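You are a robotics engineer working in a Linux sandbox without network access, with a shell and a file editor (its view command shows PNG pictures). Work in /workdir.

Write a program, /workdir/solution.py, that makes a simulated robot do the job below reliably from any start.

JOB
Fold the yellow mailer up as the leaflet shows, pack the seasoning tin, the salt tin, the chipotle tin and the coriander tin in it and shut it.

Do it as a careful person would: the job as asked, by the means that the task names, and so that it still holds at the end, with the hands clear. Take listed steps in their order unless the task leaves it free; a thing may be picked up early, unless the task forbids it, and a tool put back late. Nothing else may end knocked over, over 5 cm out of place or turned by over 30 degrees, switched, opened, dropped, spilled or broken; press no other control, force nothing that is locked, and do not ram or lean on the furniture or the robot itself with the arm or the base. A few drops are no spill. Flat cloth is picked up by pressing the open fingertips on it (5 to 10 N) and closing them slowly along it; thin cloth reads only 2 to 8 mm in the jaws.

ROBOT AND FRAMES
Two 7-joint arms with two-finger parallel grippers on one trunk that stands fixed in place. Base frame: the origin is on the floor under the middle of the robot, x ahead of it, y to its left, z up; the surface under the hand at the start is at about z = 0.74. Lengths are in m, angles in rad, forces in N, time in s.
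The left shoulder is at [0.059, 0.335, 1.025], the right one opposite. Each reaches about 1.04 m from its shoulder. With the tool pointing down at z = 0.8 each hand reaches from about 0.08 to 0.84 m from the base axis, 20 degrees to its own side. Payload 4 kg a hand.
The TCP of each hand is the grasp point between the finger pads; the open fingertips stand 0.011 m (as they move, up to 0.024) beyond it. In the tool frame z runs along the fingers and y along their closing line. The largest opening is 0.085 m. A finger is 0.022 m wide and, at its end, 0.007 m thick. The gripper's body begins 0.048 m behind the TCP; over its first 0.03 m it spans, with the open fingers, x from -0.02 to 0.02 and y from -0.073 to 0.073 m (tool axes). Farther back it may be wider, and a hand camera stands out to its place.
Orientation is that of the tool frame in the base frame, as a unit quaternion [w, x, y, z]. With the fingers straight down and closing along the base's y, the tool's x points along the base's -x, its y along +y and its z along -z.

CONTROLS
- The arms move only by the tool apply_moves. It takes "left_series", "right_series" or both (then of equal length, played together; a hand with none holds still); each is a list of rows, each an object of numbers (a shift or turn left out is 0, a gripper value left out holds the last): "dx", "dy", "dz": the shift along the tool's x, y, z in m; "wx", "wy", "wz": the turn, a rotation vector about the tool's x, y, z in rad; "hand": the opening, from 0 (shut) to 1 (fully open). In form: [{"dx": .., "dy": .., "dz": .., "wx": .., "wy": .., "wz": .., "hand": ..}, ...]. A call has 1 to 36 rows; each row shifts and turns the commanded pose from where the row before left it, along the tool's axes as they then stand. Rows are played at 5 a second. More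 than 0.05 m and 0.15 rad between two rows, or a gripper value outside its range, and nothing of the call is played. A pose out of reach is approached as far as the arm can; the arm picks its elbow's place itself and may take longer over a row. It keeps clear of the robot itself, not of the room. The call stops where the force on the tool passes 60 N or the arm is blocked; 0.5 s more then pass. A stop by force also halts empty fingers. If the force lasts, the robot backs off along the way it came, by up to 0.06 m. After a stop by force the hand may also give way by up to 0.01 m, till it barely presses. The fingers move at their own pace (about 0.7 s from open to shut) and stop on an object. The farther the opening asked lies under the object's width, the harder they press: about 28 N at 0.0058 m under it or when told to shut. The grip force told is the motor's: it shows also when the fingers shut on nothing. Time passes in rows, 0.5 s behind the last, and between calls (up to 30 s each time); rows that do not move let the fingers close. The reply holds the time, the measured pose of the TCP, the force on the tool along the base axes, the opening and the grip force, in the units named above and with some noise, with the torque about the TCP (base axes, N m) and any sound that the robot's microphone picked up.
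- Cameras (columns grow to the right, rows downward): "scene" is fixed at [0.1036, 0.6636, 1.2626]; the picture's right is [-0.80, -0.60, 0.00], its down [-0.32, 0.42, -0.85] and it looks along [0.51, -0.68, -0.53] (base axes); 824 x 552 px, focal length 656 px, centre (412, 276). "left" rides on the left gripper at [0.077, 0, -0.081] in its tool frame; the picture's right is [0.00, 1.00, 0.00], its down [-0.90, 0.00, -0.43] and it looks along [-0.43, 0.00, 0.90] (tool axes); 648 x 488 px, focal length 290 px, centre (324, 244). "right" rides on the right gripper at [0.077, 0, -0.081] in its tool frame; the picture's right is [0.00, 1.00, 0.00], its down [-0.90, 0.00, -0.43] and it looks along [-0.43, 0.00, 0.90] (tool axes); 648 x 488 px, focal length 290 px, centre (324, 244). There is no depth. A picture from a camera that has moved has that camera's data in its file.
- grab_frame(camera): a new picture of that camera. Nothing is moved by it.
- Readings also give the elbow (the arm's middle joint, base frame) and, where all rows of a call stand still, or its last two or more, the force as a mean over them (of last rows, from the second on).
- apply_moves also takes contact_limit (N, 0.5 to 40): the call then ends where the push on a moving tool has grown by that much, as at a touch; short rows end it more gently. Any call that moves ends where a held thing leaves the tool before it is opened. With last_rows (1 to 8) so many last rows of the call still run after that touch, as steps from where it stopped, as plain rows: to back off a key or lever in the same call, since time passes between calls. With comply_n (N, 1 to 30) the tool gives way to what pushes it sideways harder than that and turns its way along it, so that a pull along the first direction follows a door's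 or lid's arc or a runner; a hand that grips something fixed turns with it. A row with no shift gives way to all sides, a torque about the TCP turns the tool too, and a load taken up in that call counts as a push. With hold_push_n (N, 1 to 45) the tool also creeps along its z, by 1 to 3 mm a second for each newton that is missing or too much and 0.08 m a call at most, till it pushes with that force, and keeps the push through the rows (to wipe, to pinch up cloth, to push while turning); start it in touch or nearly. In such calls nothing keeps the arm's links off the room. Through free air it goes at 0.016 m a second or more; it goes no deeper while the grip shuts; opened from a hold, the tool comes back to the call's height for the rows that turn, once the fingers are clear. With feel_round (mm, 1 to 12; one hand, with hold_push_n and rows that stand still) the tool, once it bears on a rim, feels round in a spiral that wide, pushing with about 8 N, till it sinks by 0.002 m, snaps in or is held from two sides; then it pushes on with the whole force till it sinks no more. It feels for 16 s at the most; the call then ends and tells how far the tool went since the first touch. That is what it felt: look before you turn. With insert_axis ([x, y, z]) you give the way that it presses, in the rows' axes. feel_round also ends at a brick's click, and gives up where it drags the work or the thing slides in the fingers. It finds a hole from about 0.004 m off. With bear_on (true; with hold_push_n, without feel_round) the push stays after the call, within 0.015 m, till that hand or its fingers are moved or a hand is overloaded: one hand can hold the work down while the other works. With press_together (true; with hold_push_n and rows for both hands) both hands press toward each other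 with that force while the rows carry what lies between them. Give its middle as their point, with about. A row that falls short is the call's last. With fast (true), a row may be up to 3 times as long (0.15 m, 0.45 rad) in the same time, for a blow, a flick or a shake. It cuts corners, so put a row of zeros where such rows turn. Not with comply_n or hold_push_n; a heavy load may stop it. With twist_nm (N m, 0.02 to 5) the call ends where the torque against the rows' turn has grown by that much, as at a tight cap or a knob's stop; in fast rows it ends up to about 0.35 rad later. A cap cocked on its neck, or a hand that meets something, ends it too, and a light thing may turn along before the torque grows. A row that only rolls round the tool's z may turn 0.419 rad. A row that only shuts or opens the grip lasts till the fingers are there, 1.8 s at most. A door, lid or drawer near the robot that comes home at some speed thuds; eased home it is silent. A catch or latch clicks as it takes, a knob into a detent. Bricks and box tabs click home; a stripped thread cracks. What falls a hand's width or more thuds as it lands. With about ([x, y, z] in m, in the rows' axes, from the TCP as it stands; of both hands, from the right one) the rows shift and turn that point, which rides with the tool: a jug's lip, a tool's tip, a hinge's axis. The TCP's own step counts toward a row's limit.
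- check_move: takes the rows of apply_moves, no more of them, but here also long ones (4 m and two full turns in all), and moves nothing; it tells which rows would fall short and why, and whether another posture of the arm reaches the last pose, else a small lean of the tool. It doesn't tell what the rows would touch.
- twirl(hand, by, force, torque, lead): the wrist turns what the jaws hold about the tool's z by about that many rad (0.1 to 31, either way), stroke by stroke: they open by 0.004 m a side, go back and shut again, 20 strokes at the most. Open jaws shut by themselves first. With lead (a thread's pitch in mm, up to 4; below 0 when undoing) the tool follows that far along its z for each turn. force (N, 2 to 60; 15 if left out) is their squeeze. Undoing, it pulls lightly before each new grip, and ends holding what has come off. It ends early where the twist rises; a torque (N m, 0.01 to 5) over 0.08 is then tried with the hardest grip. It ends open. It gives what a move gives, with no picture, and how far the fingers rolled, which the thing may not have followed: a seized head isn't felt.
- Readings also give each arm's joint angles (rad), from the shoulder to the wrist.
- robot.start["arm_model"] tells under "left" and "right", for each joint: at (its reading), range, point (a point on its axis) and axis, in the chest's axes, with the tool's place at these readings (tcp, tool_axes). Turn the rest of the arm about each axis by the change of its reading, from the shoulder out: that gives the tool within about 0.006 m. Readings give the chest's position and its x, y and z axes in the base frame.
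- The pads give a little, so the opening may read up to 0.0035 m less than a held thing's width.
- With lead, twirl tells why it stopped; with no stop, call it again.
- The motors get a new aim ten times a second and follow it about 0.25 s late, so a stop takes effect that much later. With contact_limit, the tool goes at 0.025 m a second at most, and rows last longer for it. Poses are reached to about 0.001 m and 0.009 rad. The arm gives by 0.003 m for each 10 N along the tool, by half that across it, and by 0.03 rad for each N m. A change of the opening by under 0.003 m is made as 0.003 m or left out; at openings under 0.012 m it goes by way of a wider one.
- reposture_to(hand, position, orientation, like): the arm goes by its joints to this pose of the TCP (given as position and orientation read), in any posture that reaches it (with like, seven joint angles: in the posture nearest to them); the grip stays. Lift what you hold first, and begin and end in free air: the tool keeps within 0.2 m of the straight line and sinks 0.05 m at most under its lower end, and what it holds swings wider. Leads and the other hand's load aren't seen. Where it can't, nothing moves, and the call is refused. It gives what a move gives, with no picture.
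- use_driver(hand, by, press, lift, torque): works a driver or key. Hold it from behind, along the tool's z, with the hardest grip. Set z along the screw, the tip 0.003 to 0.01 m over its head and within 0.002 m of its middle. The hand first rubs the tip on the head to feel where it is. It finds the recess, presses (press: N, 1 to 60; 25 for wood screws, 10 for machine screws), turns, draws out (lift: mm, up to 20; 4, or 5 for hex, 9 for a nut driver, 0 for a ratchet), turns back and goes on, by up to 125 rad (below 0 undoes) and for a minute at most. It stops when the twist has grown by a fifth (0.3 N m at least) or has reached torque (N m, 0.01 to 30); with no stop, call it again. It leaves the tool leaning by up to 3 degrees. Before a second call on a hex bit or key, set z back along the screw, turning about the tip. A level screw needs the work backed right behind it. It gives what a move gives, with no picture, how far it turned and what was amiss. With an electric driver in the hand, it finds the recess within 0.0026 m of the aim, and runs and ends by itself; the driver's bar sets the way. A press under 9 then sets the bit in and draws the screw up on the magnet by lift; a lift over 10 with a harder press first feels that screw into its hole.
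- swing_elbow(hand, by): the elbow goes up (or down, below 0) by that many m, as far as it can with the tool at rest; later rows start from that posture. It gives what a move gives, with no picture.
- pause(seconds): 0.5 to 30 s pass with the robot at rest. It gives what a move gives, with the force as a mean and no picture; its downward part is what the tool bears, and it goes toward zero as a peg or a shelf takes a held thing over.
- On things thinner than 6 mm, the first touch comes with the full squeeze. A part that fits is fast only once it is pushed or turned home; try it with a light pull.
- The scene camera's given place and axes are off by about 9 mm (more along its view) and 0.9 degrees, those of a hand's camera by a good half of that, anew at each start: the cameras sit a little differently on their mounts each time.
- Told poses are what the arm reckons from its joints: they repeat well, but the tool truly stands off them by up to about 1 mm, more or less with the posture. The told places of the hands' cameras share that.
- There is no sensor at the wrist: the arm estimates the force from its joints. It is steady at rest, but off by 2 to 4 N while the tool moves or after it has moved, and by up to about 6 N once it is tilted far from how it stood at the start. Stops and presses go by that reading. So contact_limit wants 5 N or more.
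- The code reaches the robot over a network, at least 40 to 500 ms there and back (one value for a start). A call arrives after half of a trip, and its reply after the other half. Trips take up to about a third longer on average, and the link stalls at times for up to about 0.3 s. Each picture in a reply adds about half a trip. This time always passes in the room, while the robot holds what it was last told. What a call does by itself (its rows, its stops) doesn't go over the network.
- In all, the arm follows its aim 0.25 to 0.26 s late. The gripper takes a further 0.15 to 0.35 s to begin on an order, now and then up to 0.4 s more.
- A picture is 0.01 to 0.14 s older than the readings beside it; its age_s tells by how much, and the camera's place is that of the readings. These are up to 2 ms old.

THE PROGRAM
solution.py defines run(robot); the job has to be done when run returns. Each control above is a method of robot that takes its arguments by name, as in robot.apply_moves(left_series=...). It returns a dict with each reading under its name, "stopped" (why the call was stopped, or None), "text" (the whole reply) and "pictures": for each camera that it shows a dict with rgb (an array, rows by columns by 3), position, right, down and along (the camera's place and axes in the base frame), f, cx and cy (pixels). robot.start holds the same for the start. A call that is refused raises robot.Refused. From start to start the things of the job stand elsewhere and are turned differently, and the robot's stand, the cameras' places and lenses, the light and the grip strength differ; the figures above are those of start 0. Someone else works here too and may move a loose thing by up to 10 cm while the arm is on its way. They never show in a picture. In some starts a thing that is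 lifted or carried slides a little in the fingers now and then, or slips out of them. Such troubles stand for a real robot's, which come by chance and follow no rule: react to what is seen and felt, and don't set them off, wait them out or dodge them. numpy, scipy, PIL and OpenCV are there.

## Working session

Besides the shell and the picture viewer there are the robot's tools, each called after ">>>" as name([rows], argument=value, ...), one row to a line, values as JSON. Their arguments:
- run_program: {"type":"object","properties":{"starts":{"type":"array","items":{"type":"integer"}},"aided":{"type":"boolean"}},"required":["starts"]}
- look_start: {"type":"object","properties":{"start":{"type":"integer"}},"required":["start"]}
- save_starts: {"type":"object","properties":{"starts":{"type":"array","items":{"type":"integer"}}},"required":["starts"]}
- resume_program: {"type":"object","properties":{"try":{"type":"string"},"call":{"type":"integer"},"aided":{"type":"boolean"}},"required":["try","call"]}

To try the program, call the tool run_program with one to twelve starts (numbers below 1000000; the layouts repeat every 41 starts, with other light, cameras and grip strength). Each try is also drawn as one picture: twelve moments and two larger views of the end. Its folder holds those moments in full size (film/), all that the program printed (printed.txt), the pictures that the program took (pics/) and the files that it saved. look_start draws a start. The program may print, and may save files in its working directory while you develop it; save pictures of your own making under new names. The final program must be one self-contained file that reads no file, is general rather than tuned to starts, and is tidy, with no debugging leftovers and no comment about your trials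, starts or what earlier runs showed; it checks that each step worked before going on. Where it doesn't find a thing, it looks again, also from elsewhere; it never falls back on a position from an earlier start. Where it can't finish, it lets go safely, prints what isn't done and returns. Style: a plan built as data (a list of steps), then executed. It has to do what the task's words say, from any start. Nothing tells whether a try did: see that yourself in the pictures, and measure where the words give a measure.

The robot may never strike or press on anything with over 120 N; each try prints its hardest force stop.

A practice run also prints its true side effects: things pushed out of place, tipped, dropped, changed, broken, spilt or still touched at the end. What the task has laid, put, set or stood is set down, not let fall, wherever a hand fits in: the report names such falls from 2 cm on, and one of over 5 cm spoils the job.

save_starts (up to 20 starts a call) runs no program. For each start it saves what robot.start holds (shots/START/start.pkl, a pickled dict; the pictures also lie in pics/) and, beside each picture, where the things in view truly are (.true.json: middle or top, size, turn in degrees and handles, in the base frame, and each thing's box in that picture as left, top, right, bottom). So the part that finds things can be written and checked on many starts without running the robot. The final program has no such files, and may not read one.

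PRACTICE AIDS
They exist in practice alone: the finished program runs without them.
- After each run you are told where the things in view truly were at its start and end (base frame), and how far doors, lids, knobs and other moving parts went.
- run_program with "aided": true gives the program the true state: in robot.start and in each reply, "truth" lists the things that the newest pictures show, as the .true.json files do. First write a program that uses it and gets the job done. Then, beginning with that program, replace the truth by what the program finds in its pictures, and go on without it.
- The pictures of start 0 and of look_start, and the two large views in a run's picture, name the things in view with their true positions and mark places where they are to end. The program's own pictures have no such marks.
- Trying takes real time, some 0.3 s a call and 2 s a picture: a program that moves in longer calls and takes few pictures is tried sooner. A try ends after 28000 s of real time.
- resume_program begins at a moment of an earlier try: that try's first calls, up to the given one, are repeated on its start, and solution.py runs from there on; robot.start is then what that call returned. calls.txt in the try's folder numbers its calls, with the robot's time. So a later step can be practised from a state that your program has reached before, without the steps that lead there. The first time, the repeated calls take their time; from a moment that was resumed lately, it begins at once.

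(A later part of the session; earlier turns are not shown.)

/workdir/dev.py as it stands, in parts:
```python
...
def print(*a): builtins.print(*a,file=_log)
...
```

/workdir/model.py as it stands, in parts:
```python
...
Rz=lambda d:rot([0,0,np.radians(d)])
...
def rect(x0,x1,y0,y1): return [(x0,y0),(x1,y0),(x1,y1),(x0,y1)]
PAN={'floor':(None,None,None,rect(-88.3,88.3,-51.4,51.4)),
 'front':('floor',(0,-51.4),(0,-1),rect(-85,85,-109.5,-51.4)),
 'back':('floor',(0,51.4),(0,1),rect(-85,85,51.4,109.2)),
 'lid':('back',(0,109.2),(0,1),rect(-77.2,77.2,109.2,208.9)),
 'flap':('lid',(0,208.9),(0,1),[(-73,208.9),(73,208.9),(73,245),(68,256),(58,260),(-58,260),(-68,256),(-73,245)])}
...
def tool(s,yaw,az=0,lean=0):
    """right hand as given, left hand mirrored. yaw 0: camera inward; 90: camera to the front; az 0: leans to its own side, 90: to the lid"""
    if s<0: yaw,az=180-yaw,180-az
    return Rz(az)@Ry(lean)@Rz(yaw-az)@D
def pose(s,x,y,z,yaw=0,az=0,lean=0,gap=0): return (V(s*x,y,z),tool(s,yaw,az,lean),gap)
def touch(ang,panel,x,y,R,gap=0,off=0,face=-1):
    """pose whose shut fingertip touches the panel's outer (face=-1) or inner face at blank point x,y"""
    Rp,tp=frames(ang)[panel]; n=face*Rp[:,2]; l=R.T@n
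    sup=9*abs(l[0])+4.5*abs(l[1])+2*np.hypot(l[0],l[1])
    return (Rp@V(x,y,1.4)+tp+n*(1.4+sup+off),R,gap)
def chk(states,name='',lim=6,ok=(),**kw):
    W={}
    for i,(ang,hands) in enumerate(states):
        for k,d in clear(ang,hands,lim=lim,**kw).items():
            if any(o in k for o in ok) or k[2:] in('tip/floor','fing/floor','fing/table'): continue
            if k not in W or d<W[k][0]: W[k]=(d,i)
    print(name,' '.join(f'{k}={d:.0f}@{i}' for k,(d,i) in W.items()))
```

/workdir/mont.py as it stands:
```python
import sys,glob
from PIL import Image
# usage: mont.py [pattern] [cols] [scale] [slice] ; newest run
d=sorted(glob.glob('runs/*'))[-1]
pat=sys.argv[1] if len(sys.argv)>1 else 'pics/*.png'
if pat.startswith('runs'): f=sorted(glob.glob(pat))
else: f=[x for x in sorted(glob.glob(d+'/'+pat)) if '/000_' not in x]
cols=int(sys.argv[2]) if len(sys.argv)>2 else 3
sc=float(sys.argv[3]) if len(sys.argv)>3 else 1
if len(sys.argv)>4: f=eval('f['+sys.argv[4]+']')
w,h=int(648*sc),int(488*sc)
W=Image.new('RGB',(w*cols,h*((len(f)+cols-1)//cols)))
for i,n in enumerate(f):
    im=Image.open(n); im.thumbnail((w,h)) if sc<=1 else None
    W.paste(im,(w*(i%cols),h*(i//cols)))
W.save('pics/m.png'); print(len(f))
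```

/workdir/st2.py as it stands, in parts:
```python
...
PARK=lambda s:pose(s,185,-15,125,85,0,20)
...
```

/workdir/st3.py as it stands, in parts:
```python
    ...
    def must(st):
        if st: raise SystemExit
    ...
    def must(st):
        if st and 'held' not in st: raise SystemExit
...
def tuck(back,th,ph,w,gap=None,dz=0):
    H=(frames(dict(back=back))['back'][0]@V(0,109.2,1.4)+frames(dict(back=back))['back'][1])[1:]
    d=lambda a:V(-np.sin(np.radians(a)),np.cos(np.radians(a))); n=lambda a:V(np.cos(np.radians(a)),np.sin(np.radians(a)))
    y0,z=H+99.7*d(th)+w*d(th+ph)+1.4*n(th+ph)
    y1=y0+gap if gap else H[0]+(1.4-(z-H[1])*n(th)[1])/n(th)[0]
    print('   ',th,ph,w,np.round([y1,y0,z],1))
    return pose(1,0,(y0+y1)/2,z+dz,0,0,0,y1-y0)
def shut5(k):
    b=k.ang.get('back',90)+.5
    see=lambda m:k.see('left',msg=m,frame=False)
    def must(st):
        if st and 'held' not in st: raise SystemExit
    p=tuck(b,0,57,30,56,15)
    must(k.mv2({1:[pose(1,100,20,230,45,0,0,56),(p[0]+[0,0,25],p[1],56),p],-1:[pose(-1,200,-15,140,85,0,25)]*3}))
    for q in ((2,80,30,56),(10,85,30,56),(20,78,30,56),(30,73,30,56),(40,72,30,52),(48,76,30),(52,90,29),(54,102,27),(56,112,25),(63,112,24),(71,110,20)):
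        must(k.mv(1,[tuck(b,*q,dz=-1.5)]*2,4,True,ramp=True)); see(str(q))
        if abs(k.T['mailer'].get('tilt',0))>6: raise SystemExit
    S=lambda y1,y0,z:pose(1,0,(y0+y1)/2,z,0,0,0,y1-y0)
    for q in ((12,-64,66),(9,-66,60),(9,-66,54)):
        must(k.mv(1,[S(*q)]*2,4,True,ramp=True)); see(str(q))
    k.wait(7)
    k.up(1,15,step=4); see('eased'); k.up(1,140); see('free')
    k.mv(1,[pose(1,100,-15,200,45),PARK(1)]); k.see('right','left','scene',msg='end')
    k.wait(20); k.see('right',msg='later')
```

>>> resume_program(try="runs/049_start0", call=411, aided=true)

```text
start 0: the program ran to its end; ended at 837 s after 42 calls; force stops 0; side effects: none; picture: runs/050_start0/film.png
truly, at the start (base frame, m): yellow mailer middle [0.487, 0.023, 0.741], turned -69.0 degrees; seasoning tin middle [0.431, 0.333, 0.749], turned -157.0 degrees; yellow mailer inside top [0.491, 0.025, 0.743], turned -69.0 degrees; salt tin middle [0.565, 0.308, 0.749], turned 136.0 degrees; chipotle tin middle [0.502, -0.334, 0.749], turned -171.0 degrees; coriander tin middle [0.654, -0.383, 0.749], turned -150.0 degrees; yellow mailer right inner wall middle [0.552, -0.146, 0.741], turned to -0.0 degrees (shut 90.0, open 0.0); yellow mailer right wall top middle [0.54, -0.117, 0.741], turned to -0.0 degrees (shut 90.0, open 0.0); yellow mailer right front ear middle [0.451, -0.105, 0.741], turned to -0.0 degrees (shut 90.0, open 0.0); yellow mailer right outer wall middle [0.529, -0.086, 0.741], turned to -0.0 degrees (shut 90.0, open 0.0); yellow mailer right back ear middle [0.599, -0.049, 0.741], turned to 0.0 degrees (shut 90.0, open 0.0); yellow mailer left back ear middle [0.523, 0.152, 0.741], turned to 0.0 degrees (shut 90.0, open 0.0); yellow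 mailer left wall top middle [0.434, 0.163, 0.741], turned to -0.0 degrees (shut 90.0, open 0.0); yellow mailer left outer wall middle [0.445, 0.133, 0.741], turned to -0.0 degrees (shut 90.0, open 0.0); yellow mailer left inner wall middle [0.423, 0.193, 0.741], turned to -0.0 degrees (shut 90.0, open 0.0); yellow mailer left lid wing middle [0.601, 0.172, 0.741], turned to 0.0 degrees (shut 90.0, open 0.0)
truly, at the end (base frame, m): yellow mailer middle [0.457, 0.009, 0.741], turned -91.0 degrees; seasoning tin middle [0.461, 0.035, 0.752], turned 90.0 degrees; salt tin middle [0.461, 0.034, 0.77], turned 90.0 degrees; chipotle tin middle [0.459, -0.017, 0.752], turned -90.0 degrees; coriander tin middle [0.459, -0.019, 0.77], turned -90.0 degrees; yellow mailer right wall top middle [0.456, -0.077, 0.8], turned to 80.1 degrees (shut 90.0, open 0.0); yellow mailer right lid wing middle [0.454, -0.066, 0.812], turned to 95.8 degrees (shut 90.0, open 0.0); yellow mailer right outer wall middle [0.456, -0.08, 0.771], turned to 89.6 degrees (shut 90.0, open 0.0); yellow mailer right inner wall middle [0.456, -0.073, 0.772], turned to 99.1 degrees (shut 90.0, open 0.0); yellow mailer left wall top middle [0.458, 0.094, 0.8], turned to 83.5 degrees (shut 90.0, open 0.0); yellow mailer left lid wing middle [0.455, 0.084, 0.812], turned to 93.8 degrees (shut 90.0, open 0.0); yellow mailer left outer wall middle [0.458, 0.097, 0.771], turned to 89.6 degrees (shut 90.0, open 0.0); yellow mailer tuck flap middle [0.402, 0.009, 0.853], turned to 46.7 degrees (shut 90.0, open 0.0); yellow mailer lid middle [0.467, 0.008, 0.829], turned to 52.7 degrees (shut 90.0, open 0.0); yellow mailer front wall middle [0.406, 0.009, 0.77], turned to 90.7 degrees (shut 90.0, open 0.0); yellow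 mailer back wall middle [0.508, 0.008, 0.771], turned to 91.3 degrees (shut 90.0, open 0.0)
truly, parts that move: yellow mailer right inner wall turns from 90 (shut) to 0 (open) degrees: -0 at the start, -0 to 99.1 on the way, 99.1 at the end; yellow mailer right wall top turns from 90 (shut) to 0 (open) degrees: -0 at the start, -0 to 80.1 on the way, 80.1 at the end; yellow mailer right front ear turns from 90 (shut) to 0 (open) degrees: -0 at the start, -0 to -0 on the way, -0 at the end; yellow mailer right outer wall turns from 90 (shut) to 0 (open) degrees: -0 at the start, -0 to 89.6 on the way, 89.6 at the end; yellow mailer right back ear turns from 90 (shut) to 0 (open) degrees: 0 at the start, 0 to 89.4 on the way, 89.4 at the end; yellow mailer left back ear turns from 90 (shut) to 0 (open) degrees: 0 at the start, 0 to 89.4 on the way, 89.4 at the end; yellow mailer left wall top turns from 90 (shut) to 0 (open) degrees: -0 at the start, -0 to 83.5 on the way, 83.5 at the end; yellow mailer left outer wall turns from 90 (shut) to 0 (open) degrees: -0 at the start, -0 to 89.6 on the way, 89.6 at the end
```

```bash
cd /workdir && ./L | sed -E 's/(bear|fear|inner|outer|top|wing)[LR]=-?[0-9]+ ?//g' | tail -50
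```

```text
/workdir/runs/050_start0
  [] [0.45, 0.009, 0.741] -90.0  back=90 flap=57 
    0 57 30 [ 82.5  26.5 176.4]
    2 80 30 [ 73.9  17.9 164.4]
t=760  r (0.5,45.6,163.3) e(0.5,-0.2,0.4) F(-0.3,-0.2,2.2) g55.9 
  [(2, 80, 30, 56)] [0.45, 0.009, 0.741] -90.0  back=90 flap=83 lid=2 
    10 85 30 [ 59.6   3.6 156.2]
t=763  r (0.3,30.9,155.8) e(0.3,-0.6,1.1) F(-1.0,0.8,1.0) g55.9 
  [(10, 85, 30, 56)] [0.45, 0.009, 0.741] -90.0  back=91 flap=85 front=90 lid=9 
    20 78 30 [ 42.9 -13.1 150.1]
t=766  r (0.5,14.7,150.0) e(0.5,-0.1,1.4) F(0.5,1.6,1.6) g55.9 
  [(20, 78, 30, 56)] [0.45, 0.009, 0.741] -90.0  back=91 flap=84 front=90 lid=14 
    30 73 30 [ 27.5 -28.5 140.2]
t=769  r (0.7,-0.6,139.9) e(0.7,0.0,1.2) F(0.5,0.5,1.3) g55.9 
  [(30, 73, 30, 56)] [0.45, 0.009, 0.741] -90.0  back=91 flap=85 front=90 lid=21 
    40 72 30 [ 10.5 -41.5 125.6]
t=772  r (0.2,-15.2,125.7) e(0.2,0.3,1.7) F(0.4,0.1,3.0) g51.5 
  [(40, 72, 30, 52)] [0.451, 0.009, 0.741] -90.0  back=91 flap=84 front=90 lid=30 
    48 76 30 [ -3.8 -48.8 110.3]
t=775  r (0.3,-26.6,109.8) e(0.3,-0.4,0.9) F(-0.6,1.4,2.0) g45.3 
  [(48, 76, 30)] [0.45, 0.009, 0.741] -90.0  back=91 flap=76 front=90 lid=46 
    52 90 29 [  2.8 -46.6  98.6]
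t=778  r (-0.1,-23.0,98.4) e(-0.0,-1.1,1.2) F(-0.1,-1.6,2.1) g49.9 
  [(52, 90, 29)] [0.453, 0.009, 0.741] -90.0  back=91 flap=83 front=90 lid=52 
    54 102 27 [  5.8 -42.   93.7]
t=780  r (0.2,-18.8,94.6) e(0.2,-0.7,2.4) F(0.4,-2.8,4.0) g48.1 
  [(54, 102, 27)] [0.458, 0.009, 0.741] -90.0  back=91 flap=83 front=90 lid=55 
    56 112 25 [  6.6 -38.3  90.8]
t=782  r (0.0,-16.1,91.8) e(0.1,-0.3,2.5) F(0.7,-3.2,4.1) g44.9 
  [(56, 112, 25)] [0.461, 0.009, 0.741] -90.0  back=91 flap=84 front=90 lid=58 
    63 112 24 [ 11.8 -41.4  80.7]
t=785  r (0.5,-15.7,80.4) e(0.5,-1.0,1.1) F(0.7,-1.5,3.5) g54.1 
  [(63, 112, 24)] [0.464, 0.009, 0.741] -90.0  back=91 flap=68 front=90 lid=68 
    71 110 20 [ 19.1 -44.4  71.6]
t=787  r (0.9,-12.8,72.3) e(0.9,-0.2,1.9) F(0.5,-0.2,3.1) g64.4 
  [(71, 110, 20)] [0.466, 0.009, 0.741] -90.0  back=91 flap=57 front=90 lid=74 
t=790  r (0.6,-26.0,67.6) e(0.5,-0.0,1.1) F(-0.1,1.2,2.9) g77.3 
  [(12, -64, 66)] [0.461, 0.009, 0.741] -91.0  back=91 flap=57 front=90 lid=80 
t=793  r (0.4,-26.4,63.2) e(0.5,1.9,3.1) F(1.2,2.4,5.5) g75.2 
  [(9, -66, 60)] [0.46, 0.009, 0.741] -91.0  back=91 flap=52 front=90 lid=85 
t=795  r (0.5,-24.8,61.4) e(0.6,3.4,6.9) F(0.8,4.4,11.7) g76.4 
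  [(9, -66, 54)] [0.46, 0.009, 0.741] -91.0  back=91 flap=46 front=90 lid=86 
  [eased] [0.458, 0.009, 0.741] -91.0  back=91 flap=46 front=91 lid=78 
  [free] [0.457, 0.009, 0.741] -91.0  back=91 flap=47 front=91 lid=53 
  [end] [0.457, 0.009, 0.741] -91.0  back=91 flap=47 front=91 lid=53 
  [later] [0.457, 0.009, 0.741] -91.0  back=91 flap=47 front=91 lid=53 
```

```bash
cd /workdir
python3 - <<'E'
s=open('/workdir/st3.py').read()
s=s.replace("return pose(1,0,(y0+y1)/2,z+dz,0,0,0,y1-y0)\ndef shut5","return pose(1,-25,(y0+y1)/2,z+dz,0,0,0,y1-y0)\ndef shut5")
s=s.replace("""    for q in ((2,80,30,56),(10,85,30,56),(20,78,30,56),(30,73,30,56),(40,72,30,52),(48,76,30),(52,90,29),(54,102,27),(56,112,25),(63,112,24),(71,110,20)):
        must(k.mv(1,[tuck(b,*q,dz=-1.5)]*2,4,True,ramp=True)); see(str(q))
        if abs(k.T['mailer'].get('tilt',0))>6: raise SystemExit
    S=lambda y1,y0,z:pose(1,0,(y0+y1)/2,z,0,0,0,y1-y0)
""","""    B=lambda o:touch({'back':90},'back',-28,51.4+30,tool(-1,87,25,55),off=o)
    k.mv(-1,[pose(-1,195,70,70,87,10,55),(B(25)[0]+[-60,10,30],B(0)[1],0),B(15)]); k.mv(-1,[B(0.5)],5,True)
    for qs in ([(2,80,30,56),(10,85,30,56),(20,85,30,56),(30,85,30,56),(38,86,30,56)],[(44,95,30,58)],[(49,105,30,60)],[(55,114,30,64)],[(62,114,28,66),(69,112,23,68)]):
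        must(k.mv(1,[tuck(b,*q,dz=-1.5) for q in qs],4,True,ramp=True)); see(str(qs[-1]))
        if abs(k.T['mailer'].get('tilt',0))>6: raise SystemExit
    S=lambda y1,y0,z:pose(1,-25,(y0+y1)/2,z,0,0,0,y1-y0)
""").replace("for q in ((12,-64,66),(9,-66,60),(9,-66,54)):","for q in ((17,-48,68),(14,-64,64),(12,-66,59),(12,-66,54)):")
s=s.replace("k.mv(1,[pose(1,100,-15,200,45),PARK(1)]); k.see('right','left','scene',msg='end')","k.mv(-1,[B(15),(B(25)[0]+[-60,10,30],B(0)[1],0),pose(-1,195,70,70,87,10,55),PARK(-1)]); k.mv(1,[pose(1,100,-15,200,45),PARK(1)]); k.see('right','left','scene',msg='end')")
open('/workdir/st3.py','w').write(s)
E
python3 - <<'E'
import sys; sys.path.insert(0,'/workdir')
from model import *
a=dict(back=90,front=90,outerL=90,outerR=90,topL=90,topR=90,innerL=90,innerR=90,bearL=90,bearR=90,fearL=90,fearR=90,wingL=95,wingR=95,flap=80)
B=touch({'back':90},'back',-28,51.4+30,tool(-1,87,25,55),off=.5); print(B[0])
chk([(dict(a,lid=t),{-1:B,1:pose(1,-25,y,z,0,0,0,60)}) for t,y,z in ((0,46,163),(30,0,135),(60,-15,80),(90,-27,58))],lim=12)
E
```

```text
[-28.          64.35409708  31.4       ]
 L.tip/back=0@0 L.fing/back=2@0 L.fing/lid=11@0 L.link/back=8@0 L.link/bearL=10@0 L.link/outerL=9@0 R.tip/flap=0@0 R.fing/flap=0@2 R.tip/lid=0@2 R.fing/lid=5@2 R.tip/front=4@3 R.fing/front=8@3
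```

>>> resume_program(try="runs/049_start0", call=411, aided=true)

```text
start 0: the program ran to its end; ended at 832 s after 35 calls; force stops 0; side effects: none; picture: runs/051_start0/film.png
truly, at the start (base frame, m): yellow mailer middle [0.487, 0.023, 0.741], turned -69.0 degrees; seasoning tin middle [0.431, 0.333, 0.749], turned -157.0 degrees; yellow mailer inside top [0.491, 0.025, 0.743], turned -69.0 degrees; salt tin middle [0.565, 0.308, 0.749], turned 136.0 degrees; chipotle tin middle [0.502, -0.334, 0.749], turned -171.0 degrees; coriander tin middle [0.654, -0.383, 0.749], turned -150.0 degrees; yellow mailer right inner wall middle [0.552, -0.146, 0.741], turned to -0.0 degrees (shut 90.0, open 0.0); yellow mailer right wall top middle [0.54, -0.117, 0.741], turned to -0.0 degrees (shut 90.0, open 0.0); yellow mailer right front ear middle [0.451, -0.105, 0.741], turned to -0.0 degrees (shut 90.0, open 0.0); yellow mailer right outer wall middle [0.529, -0.086, 0.741], turned to -0.0 degrees (shut 90.0, open 0.0); yellow mailer right back ear middle [0.599, -0.049, 0.741], turned to 0.0 degrees (shut 90.0, open 0.0); yellow mailer left back ear middle [0.523, 0.152, 0.741], turned to 0.0 degrees (shut 90.0, open 0.0); yellow mailer left wall top middle [0.434, 0.163, 0.741], turned to -0.0 degrees (shut 90.0, open 0.0); yellow mailer left outer wall middle [0.445, 0.133, 0.741], turned to -0.0 degrees (shut 90.0, open 0.0); yellow mailer left inner wall middle [0.423, 0.193, 0.741], turned to -0.0 degrees (shut 90.0, open 0.0); yellow mailer left lid wing middle [0.601, 0.172, 0.741], turned to 0.0 degrees (shut 90.0, open 0.0)
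truly, at the end (base frame, m): yellow mailer right wall top middle [0.448, -0.076, 0.8], turned to 80.1 degrees (shut 90.0, open 0.0); yellow mailer left wall top middle [0.448, 0.094, 0.8], turned to 83.5 degrees (shut 90.0, open 0.0); yellow mailer right outer wall middle [0.448, -0.08, 0.771], turned to 89.6 degrees (shut 90.0, open 0.0); yellow mailer left outer wall middle [0.448, 0.098, 0.771], turned to 89.6 degrees (shut 90.0, open 0.0); yellow mailer right inner wall middle [0.448, -0.072, 0.772], turned to 99.1 degrees (shut 90.0, open 0.0); yellow mailer left inner wall middle [0.448, 0.09, 0.772], turned to 95.8 degrees (shut 90.0, open 0.0); yellow mailer right lid wing middle [0.449, -0.066, 0.776], turned to 95.8 degrees (shut 90.0, open 0.0); yellow mailer left lid wing middle [0.449, 0.085, 0.776], turned to 93.8 degrees (shut 90.0, open 0.0); yellow mailer lid middle [0.448, 0.009, 0.797], turned to 91.4 degrees (shut 90.0, open 0.0); yellow mailer tuck flap middle [0.399, 0.009, 0.769], turned to 88.2 degrees (shut 90.0, open 0.0); yellow mailer front wall middle [0.396, 0.009, 0.77], turned to 89.1 degrees (shut 90.0, open 0.0); yellow mailer back wall middle [0.499, 0.009, 0.771], turned to 91.3 degrees (shut 90.0, open 0.0)
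truly, parts that move: yellow mailer right inner wall turns from 90 (shut) to 0 (open) degrees: -0 at the start, -0 to 99.1 on the way, 99.1 at the end; yellow mailer right wall top turns from 90 (shut) to 0 (open) degrees: -0 at the start, -0 to 80.1 on the way, 80.1 at the end; yellow mailer right front ear turns from 90 (shut) to 0 (open) degrees: -0 at the start, -0 to -0 on the way, -0 at the end; yellow mailer right outer wall turns from 90 (shut) to 0 (open) degrees: -0 at the start, -0 to 89.6 on the way, 89.6 at the end; yellow mailer right back ear turns from 90 (shut) to 0 (open) degrees: 0 at the start, 0 to 89.4 on the way, 89.4 at the end; yellow mailer left back ear turns from 90 (shut) to 0 (open) degrees: 0 at the start, 0 to 0 on the way, 0 at the end; yellow mailer left wall top turns from 90 (shut) to 0 (open) degrees: -0 at the start, -0 to 83.5 on the way, 83.5 at the end; yellow mailer left outer wall turns from 90 (shut) to 0 (open) degrees: -0 at the start, -0 to 89.6 on the way, 89.6 at the end
```

```bash
cd /workdir && ./L | sed -E 's/(bear|fear|inner|outer|top|wing)[LR]=-?[0-9]+ ?//g' | tail -50
```

```text
/workdir/runs/051_start0
  [] [0.45, 0.009, 0.741] -90.0  back=90 flap=57 
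    0 57 30 [ 82.5  26.5 176.4]
t=762  l (-27.2,64.3,31.7) e(0.8,-0.0,0.3) F(1.9,1.5,0.4) g0.0 
    2 80 30 [ 73.9  17.9 164.4]
    10 85 30 [ 59.6   3.6 156.2]
    20 85 30 [ 43.5 -12.5 146.5]
    30 85 30 [ 29.3 -26.7 134.1]
    38 86 30 [ 19.9 -36.1 122.1]
t=768  r (-25.5,-8.1,121.4) e(-0.5,0.0,0.8) F(0.4,-0.3,1.2) g55.9 
  [(38, 86, 30, 56)] [0.45, 0.009, 0.741] -90.0  back=91 flap=89 front=90 lid=34 
    44 95 30 [ 18.9 -39.1 109.2]
t=771  r (-25.4,-10.8,108.6) e(-0.4,-0.6,0.5) F(0.1,-0.5,1.2) g59.6 
  [(44, 95, 30, 58)] [0.45, 0.009, 0.741] -90.0  back=91 flap=94 front=90 lid=40 
    49 105 30 [ 21.2 -38.8  98.3]
t=773  r (-25.8,-9.7,98.0) e(-0.8,-0.7,1.2) F(-0.2,-2.1,1.8) g60.0 
  [(49, 105, 30, 60)] [0.451, 0.009, 0.741] -91.0  back=91 flap=102 front=90 lid=45 
    55 114 30 [ 26.1 -37.9  87.2]
t=775  r (-25.2,-6.4,86.6) e(-0.2,-0.4,0.7) F(-1.4,-1.6,2.6) g64.9 
  [(55, 114, 30, 64)] [0.452, 0.009, 0.741] -91.0  back=91 flap=109 front=90 lid=50 
    62 114 28 [ 25.5 -40.5  78.2]
    69 112 23 [ 24.8 -43.2  71.9]
t=778  r (-25.1,-7.6,75.1) e(-0.1,1.5,4.1) F(0.4,-1.8,7.4) g69.9 
  [(69, 112, 23, 68)] [0.452, 0.009, 0.741] -91.0  back=91 flap=108 front=90 lid=57 
t=781  r (-25.0,-11.3,73.9) e(0.0,0.0,0.0) F(-1.1,-1.5,2.5) g66.0 ['stopped in row 3 (right hand): the held thing left the tool; the commanded pose is now the measured one']
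  [(17, -48, 68)] [0.451, 0.009, 0.741] -91.0  back=91 flap=107 front=90 lid=62 
t=784  r (-24.9,-22.8,66.2) e(0.2,2.1,1.6) F(-0.6,1.9,5.2) g79.6 
  [(14, -64, 64)] [0.449, 0.009, 0.741] -90.0  back=91 flap=100 front=89 lid=77 
t=786  r (-24.6,-25.2,61.0) e(0.4,1.7,1.4) F(0.3,2.1,4.9) g79.6 
  [(12, -66, 59)] [0.448, 0.009, 0.741] -90.0  back=91 flap=92 front=89 lid=87 
t=788  r (-24.6,-24.0,58.1) e(0.4,2.8,3.3) F(1.3,1.5,8.1) g80.0 
  [(12, -66, 54)] [0.448, 0.009, 0.741] -90.0  back=91 flap=88 front=89 lid=91 
  [eased] [0.448, 0.009, 0.741] -90.0  back=91 flap=88 front=89 lid=91 
  [free] [0.448, 0.009, 0.741] -90.0  back=91 flap=88 front=89 lid=91 
  [end] [0.448, 0.009, 0.741] -90.0  back=91 flap=88 front=89 lid=91 
  [later] [0.448, 0.009, 0.741] -90.0  back=91 flap=88 front=89 lid=91 
```

```bash
cd /workdir
f=$(ls runs/051_start0/pics/*.png | tail -4 | head -3); python3 mont.py 'pics/*.png' 3 0.8 '-4:-1'
```

```text
3
```

View /workdir/pics/m.png

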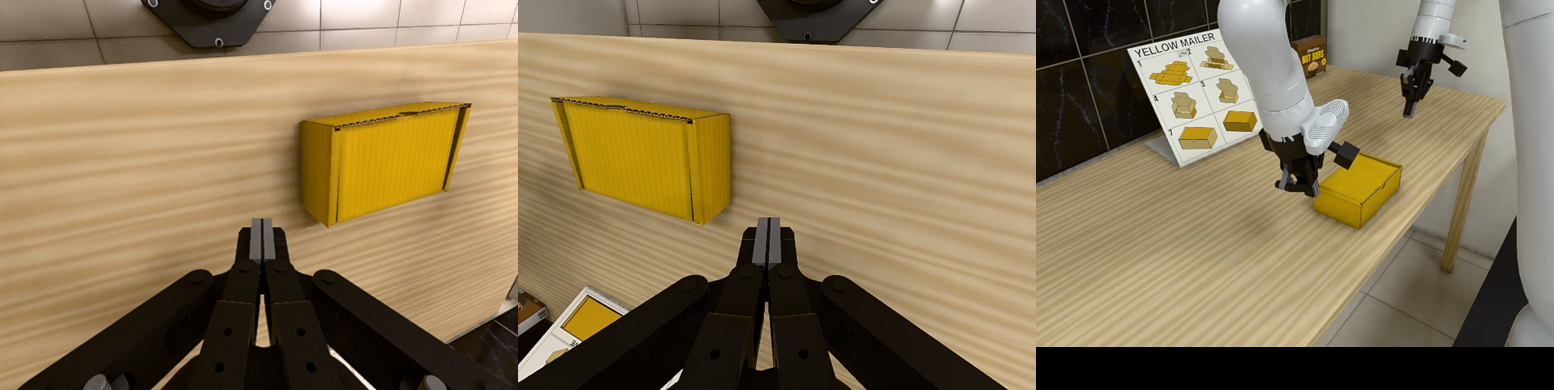

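```bash
cd /workdir && cat summ.py; ls shots/3 shots/3/pics; python3 - <<'E'
import json
d=json.load(open('/workdir/shots/3/pics/000_scene.true.json'))
for t in (d if isinstance(d,list) else d['things']): print(t)
E
```

```text
import json,glob,pickle,numpy as np
for s in range(30):
    T={}
    for c in ('scene','left','right'):
        for t in json.load(open(f'shots/{s}/pics/000_{c}.true.json'))['things']: T[t['name']]=t
    m=T['yellow mailer']
    print(s,m['centre'],m['size'],m['yaw'],T.get('yellow mailer inside',{}).get('size'),'|',[ (n[:5],t['centre'][:2],t['size'],t['yaw']) for n,t in T.items() if 'mailer' not in n])
print(sorted(T))
shots/3:
pics
start.pkl

shots/3/pics:
000_left.json
000_left.png
000_left.true.json
000_right.json
000_right.png
000_right.true.json
000_scene.json
000_scene.png
000_scene.true.json
{'name': 'yellow mailer', 'centre': [0.487, -0.006, 0.741], 'size': [0.176, 0.103, 0.003], 'yaw': -162.0, 'tilt': 0, 'foot_top_z': [0.74, 0.743], 'box': [369, 300, 474, 331]}
{'name': 'seasoning tin', 'centre': [0.629, 0.193, 0.749], 'size': [0.034, 0.07, 0.018], 'yaw': 115.0, 'tilt': 0, 'foot_top_z': [0.74, 0.758], 'box': [270, 340, 316, 361]}
{'name': 'yellow mailer inside', 'top': [0.488, -0.01, 0.743], 'size': [0.132, 0.076], 'yaw': -162.0}
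{'name': 'salt tin', 'centre': [0.52, 0.314, 0.749], 'size': [0.032, 0.06, 0.018], 'yaw': -158.0, 'tilt': 0, 'foot_top_z': [0.74, 0.758], 'box': [305, 389, 332, 423]}
{'name': 'chipotle tin', 'centre': [0.598, -0.332, 0.749], 'size': [0.034, 0.07, 0.018], 'yaw': -165.0, 'tilt': 0, 'foot_top_z': [0.74, 0.758], 'box': [420, 228, 438, 248]}
{'name': 'coriander tin', 'centre': [0.367, -0.251, 0.749], 'size': [0.032, 0.06, 0.018], 'yaw': 46.0, 'tilt': 0, 'foot_top_z': [0.74, 0.758], 'box': [511, 257, 539, 279]}
{'name': 'yellow mailer tuck flap', 'centre': [0.559, -0.23, 0.741], 'handles': [[0.564, -0.246, 0.741]], 'moves': 'turns', 'axis': [-0.95, -0.31, 0.0], 'pivot': [0.551, -0.205, 0.741], 'now': -0.0, 'shut_open': [90.0, 0.0], 'box': [392, 255, 465, 267]}
{'name': 'yellow mailer right lid wing', 'centre': [0.442, -0.188, 0.741], 'handles': [[0.427, -0.204, 0.741]], 'moves': 'turns', 'axis': [-0.31, 0.95, 0.0], 'pivot': [0.462, -0.18, 0.741], 'now': 0.0, 'shut_open': [90.0, 0.0], 'box': [467, 268, 493, 289]}
{'name': 'yellow mailer lid', 'centre': [0.536, -0.158, 0.741], 'moves': 'turns', 'axis': [-0.95, -0.31, 0.0], 'pivot': [0.52, -0.11, 0.741], 'now': -0.0, 'shut_open': [90.0, 0.0], 'box': [385, 265, 468, 288]}
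{'name': 'yellow mailer back wall', 'centre': [0.512, -0.083, 0.741], 'moves': 'turns', 'axis': [-0.95, -0.31, 0.0], 'pivot': [0.503, -0.055, 0.741], 'now': -0.0, 'shut_open': [90.0, 0.0], 'box': [377, 286, 472, 303]}
{'name': 'yellow mailer right back ear', 'centre': [0.409, -0.114, 0.741], 'handles': [[0.391, -0.116, 0.741]], 'moves': 'turns', 'axis': [-0.31, 0.95, 0.0], 'pivot': [0.431, -0.11, 0.741], 'now': 0.0, 'shut_open': [90.0, 0.0], 'box': [471, 289, 498, 303]}
{'name': 'yellow mailer left lid wing', 'centre': [0.629, -0.128, 0.741], 'handles': [[0.651, -0.132, 0.741]], 'moves': 'turns', 'axis': [0.31, -0.95, 0.0], 'pivot': [0.608, -0.133, 0.741], 'now': 0.0, 'shut_open': [90.0, 0.0], 'box': [362, 266, 390, 286]}
{'name': 'yellow mailer front wall', 'centre': [0.462, 0.07, 0.741], 'moves': 'turns', 'axis': [0.95, 0.31, 0.0], 'pivot': [0.471, 0.043, 0.741], 'now': 0.0, 'shut_open': [90.0, 0.0], 'box': [366, 327, 473, 349]}
{'name': 'yellow mailer left back ear', 'centre': [0.613, -0.049, 0.741], 'handles': [[0.628, -0.04, 0.741]], 'moves': 'turns', 'axis': [0.31, -0.95, 0.0], 'pivot': [0.593, -0.058, 0.741], 'now': 0.0, 'shut_open': [90.0, 0.0], 'box': [352, 287, 381, 300]}
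{'name': 'yellow mailer right outer wall', 'centre': [0.375, -0.042, 0.741], 'moves': 'turns', 'axis': [-0.31, 0.95, 0.0], 'pivot': [0.403, -0.033, 0.741], 'now': -0.0, 'shut_open': [90.0, 0.0], 'box': [473, 302, 509, 333]}
{'name': 'yellow mailer right front ear', 'centre': [0.36, 0.036, 0.741], 'handles': [[0.345, 0.027, 0.741]], 'moves': 'turns', 'axis': [-0.31, 0.95, 0.0], 'pivot': [0.381, 0.045, 0.741], 'now': -0.0, 'shut_open': [90.0, 0.0], 'box': [472, 331, 501, 348]}
```

```bash
cd /workdir && python3 - <<'E'
import json,numpy as np,cv2
from model import *
W=np.full((5*330,6*330,3),255,np.uint8)
names=set()
for s in range(30):
    T={}
    for c in ('scene','left','right'):
        for t in json.load(open(f'shots/{s}/pics/000_{c}.true.json'))['things']: T[t['name']]=t
    names|=set(n for n in T if 'mailer ' not in n)
    m=T['yellow mailer']
    print(s,m['centre'],m['size'],m['yaw'],m['foot_top_z'],[(n[:4],t['size'][:2]) for n,t in T.items() if 'tin' in n and t['size'][1] not in (.07,.06)],[(n,t.get('centre'),t.get('yaw')) for n,t in T.items() if 'mailer' not in n and 'tin' not in n], len([n for n in T if 'tin' in n]))
    ox,oy=(s%6)*330,(s//6)*330
    px=lambda P:np.c_[ox+165-P[:,1]*300,oy+330-P[:,0]*300].astype(np.int32)
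    R=Rz(m['yaw'])[:2,:2]
    for n,(p,h,o,poly) in PAN.items():
        cv2.polylines(W,[px(np.array(poly)@R.T/1000+m['centre'][:2])],True,(0,150,200),1)
    for n,t in T.items():
        if 'tin' in n:
            a,b=t['size'][:2]; P=np.array(rect(-a/2,a/2,-b/2,b/2))@Rz(t['yaw'])[:2,:2].T+t['centre'][:2]
            cv2.fillPoly(W,[px(P)],{'se':(0,0,255),'sa':(0,180,0),'ch':(20,60,120),'co':(255,0,0)}[n[:2]])
    cv2.putText(W,str(s),(ox+5,oy+20),0,.6,(0,0,0),1); cv2.rectangle(W,(ox,oy),(ox+330,oy+330),(0,0,0))
    for x in (.2,.4,.6,.8): cv2.line(W,(ox,int(oy+330-x*300)),(ox+8,int(oy+330-x*300)),(0,0,0))
cv2.imwrite('pics/m.png',W); print(names)
E
```

```text
0 [0.487, 0.023, 0.741] [0.176, 0.103, 0.003] -69.0 [0.74, 0.743] [] [] 4
1 [0.418, -0.128, 0.741] [0.176, 0.103, 0.003] -72.0 [0.74, 0.743] [] [] 4
2 [0.41, -0.113, 0.741] [0.176, 0.103, 0.003] -114.0 [0.74, 0.743] [] [] 4
3 [0.487, -0.006, 0.741] [0.176, 0.103, 0.003] -162.0 [0.74, 0.743] [] [] 4
4 [0.323, 0.076, 0.741] [0.176, 0.103, 0.003] -101.0 [0.74, 0.743] [] [('leaflet', [0.716, 0.084, 0.873], -97.0)] 4
5 [0.459, 0.107, 0.741] [0.176, 0.103, 0.003] 42.0 [0.74, 0.743] [] [] 4
6 [0.559, 0.0, 0.741] [0.176, 0.103, 0.003] 178.0 [0.74, 0.743] [] [] 4
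7 [0.505, -0.003, 0.741] [0.176, 0.103, 0.003] 150.0 [0.74, 0.743] [] [] 4
8 [0.535, -0.083, 0.741] [0.176, 0.103, 0.003] 116.0 [0.74, 0.743] [] [] 4
9 [0.535, -0.05, 0.741] [0.176, 0.103, 0.003] -27.0 [0.74, 0.743] [] [] 4
10 [0.626, 0.114, 0.741] [0.176, 0.103, 0.003] -128.0 [0.74, 0.743] [] [] 4
11 [0.376, 0.036, 0.741] [0.176, 0.103, 0.003] -41.0 [0.74, 0.743] [] [('leaflet', [0.749, 0.115, 0.873], -103.0)] 4
12 [0.474, -0.022, 0.741] [0.176, 0.103, 0.003] -111.0 [0.74, 0.743] [] [] 4
13 [0.526, -0.062, 0.741] [0.176, 0.103, 0.003] -45.0 [0.74, 0.743] [] [] 4
14 [0.314, -0.078, 0.741] [0.176, 0.103, 0.003] -71.0 [0.74, 0.743] [] [] 4
15 [0.457, -0.112, 0.741] [0.176, 0.103, 0.003] 85.0 [0.74, 0.743] [] [] 4
16 [0.431, -0.007, 0.741] [0.176, 0.103, 0.003] 37.0 [0.74, 0.743] [] [('leaflet', [0.747, 0.058, 0.873], -81.0)] 4
17 [0.424, -0.107, 0.741] [0.176, 0.103, 0.003] 24.0 [0.74, 0.743] [] [] 4
18 [0.409, -0.079, 0.741] [0.176, 0.103, 0.003] -76.0 [0.74, 0.743] [] [] 4
19 [0.494, -0.017, 0.741] [0.176, 0.103, 0.003] -61.0 [0.74, 0.743] [] [] 4
20 [0.586, 0.011, 0.741] [0.176, 0.103, 0.003] 101.0 [0.74, 0.743] [] [] 4
21 [0.379, 0.004, 0.741] [0.176, 0.103, 0.003] -96.0 [0.74, 0.743] [] [] 4
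22 [0.435, -0.095, 0.741] [0.176, 0.103, 0.003] -101.0 [0.74, 0.743] [] [] 4
23 [0.314, 0.012, 0.741] [0.176, 0.103, 0.003] -95.0 [0.74, 0.743] [] [('leaflet', [0.751, 0.053, 0.873], -94.0)] 4
24 [0.469, -0.079, 0.741] [0.176, 0.103, 0.003] 69.0 [0.74, 0.743] [] [] 4
25 [0.549, 0.027, 0.741] [0.176, 0.103, 0.003] 132.0 [0.74, 0.743] [] [] 4
26 [0.518, 0.083, 0.741] [0.176, 0.103, 0.003] -87.0 [0.74, 0.743] [] [] 4
27 [0.475, -0.144, 0.741] [0.176, 0.103, 0.003] -109.0 [0.74, 0.743] [] [] 4
28 [0.443, -0.142, 0.741] [0.176, 0.103, 0.003] 137.0 [0.74, 0.743] [] [] 4
29 [0.464, 0.014, 0.741] [0.176, 0.103, 0.003] -109.0 [0.74, 0.743] [] [] 4
{'yellow mailer', 'chipotle tin', 'coriander tin', 'seasoning tin', 'leaflet', 'salt tin'}
```

View /workdir/pics/m.png

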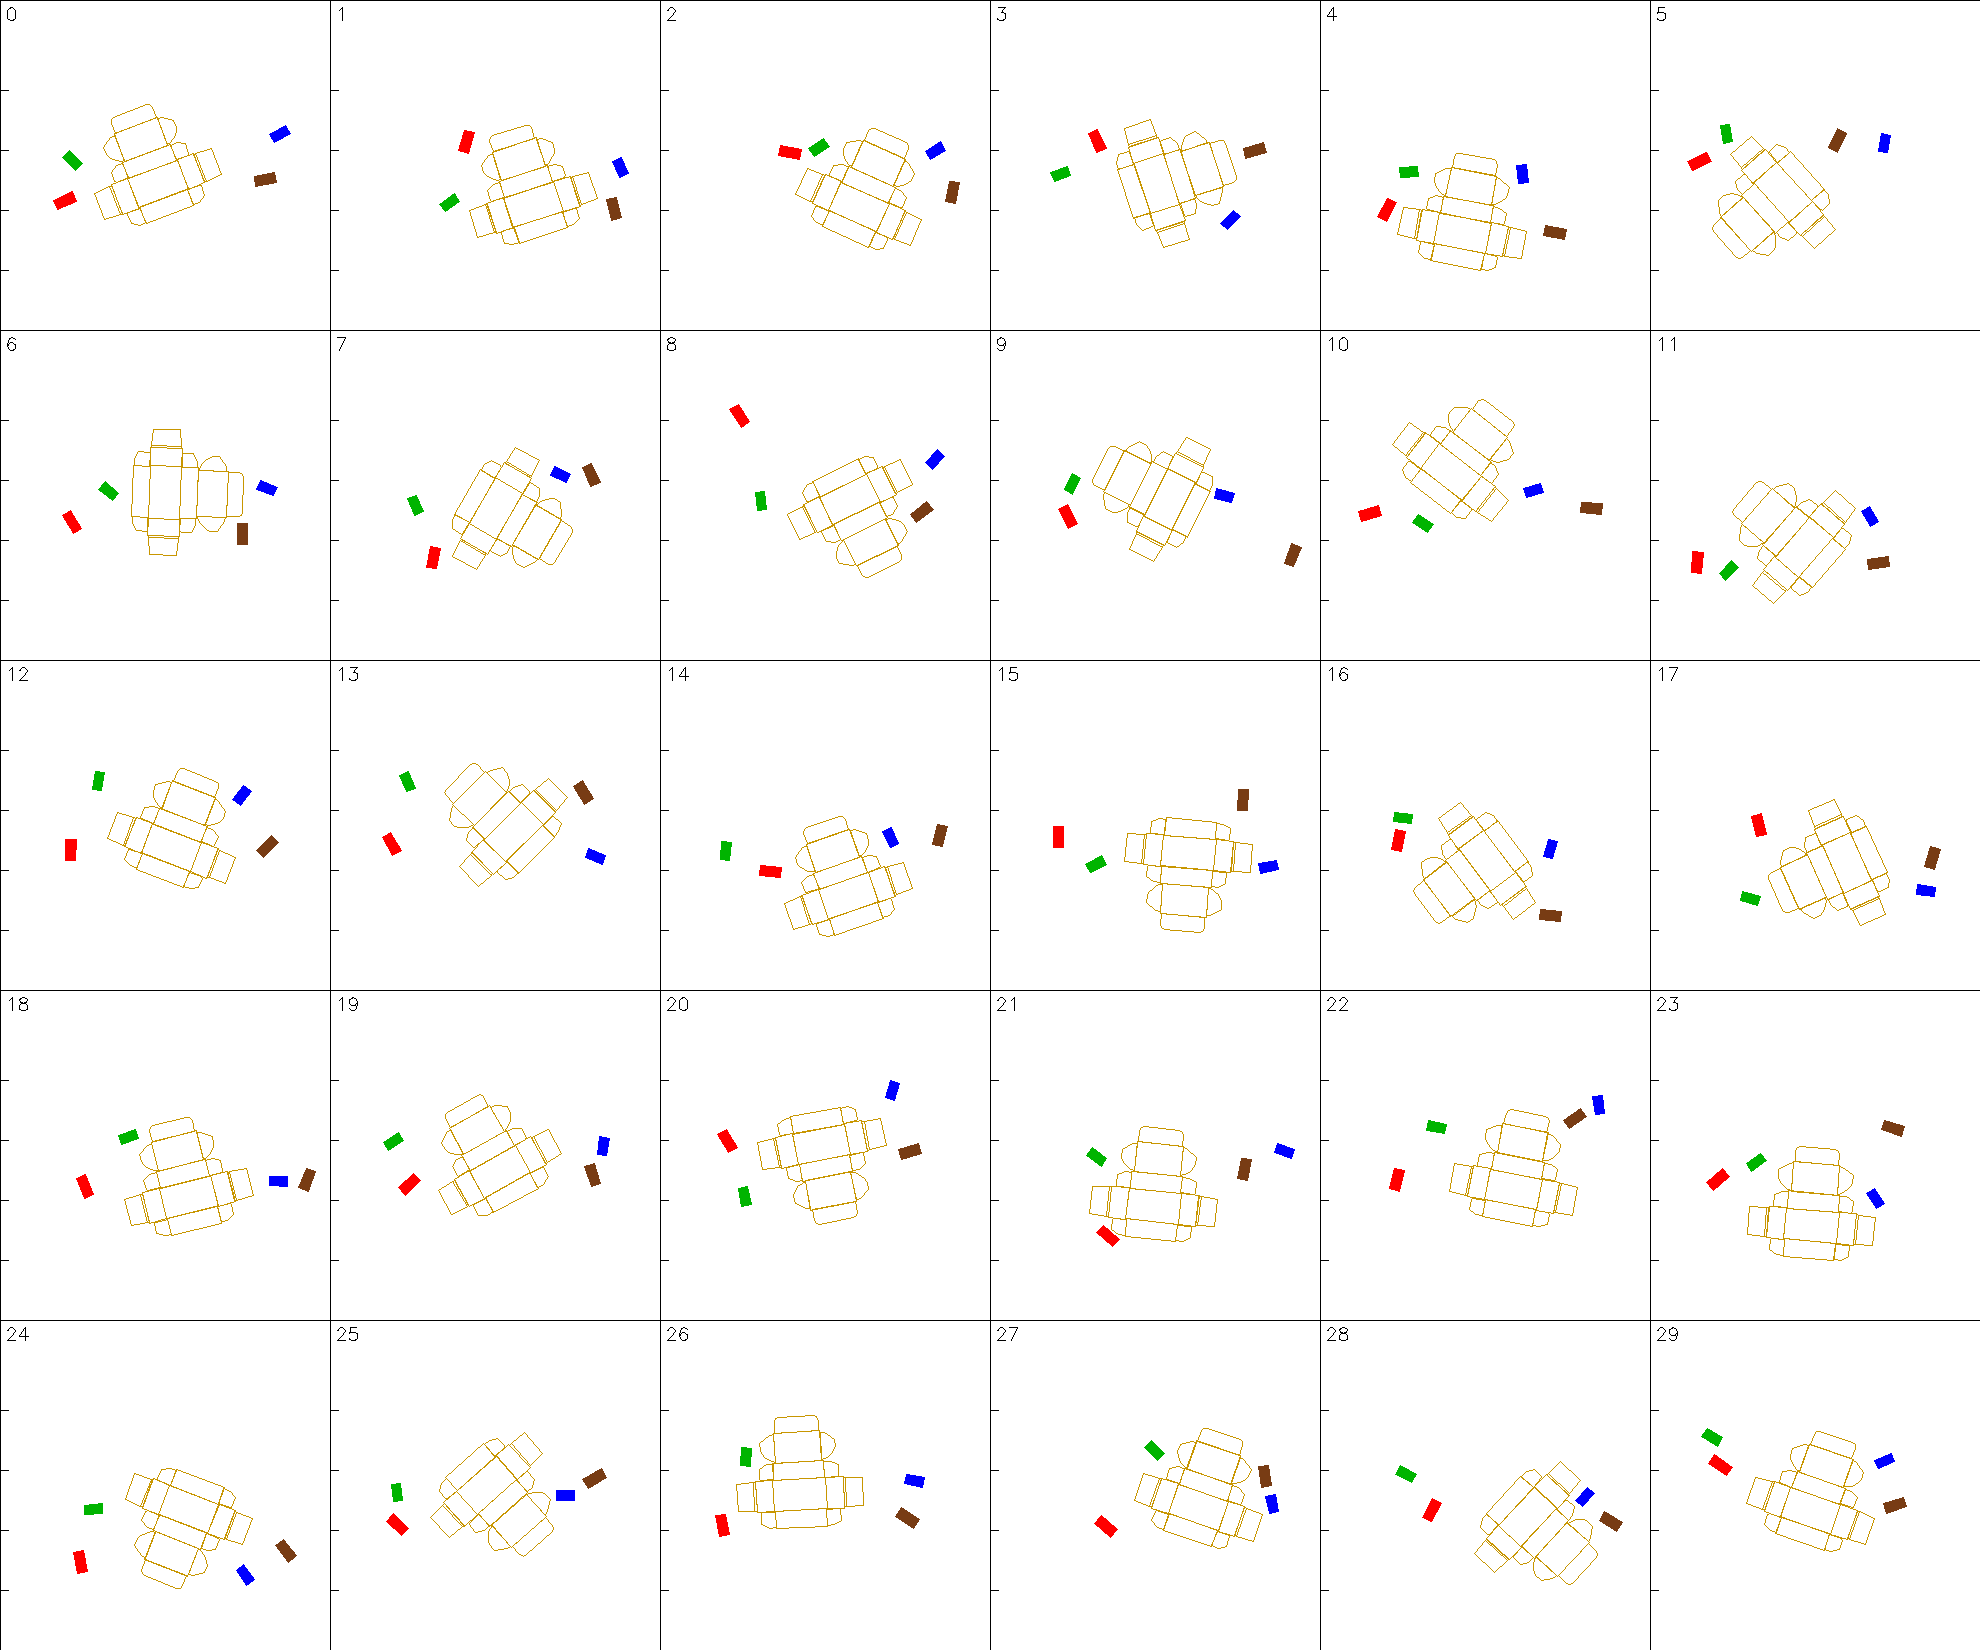

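```bash
cd /workdir && python3 - <<'E'
from PIL import Image
W=Image.new('RGB',(6*324,5*244))
for s in range(30):
    W.paste(Image.open(f'shots/{s}/pics/000_left.png').resize((324,244),Image.LANCZOS),((s%6)*324,(s//6)*244))
W.save('pics/m.png')
E
```

```text
(no output)
```

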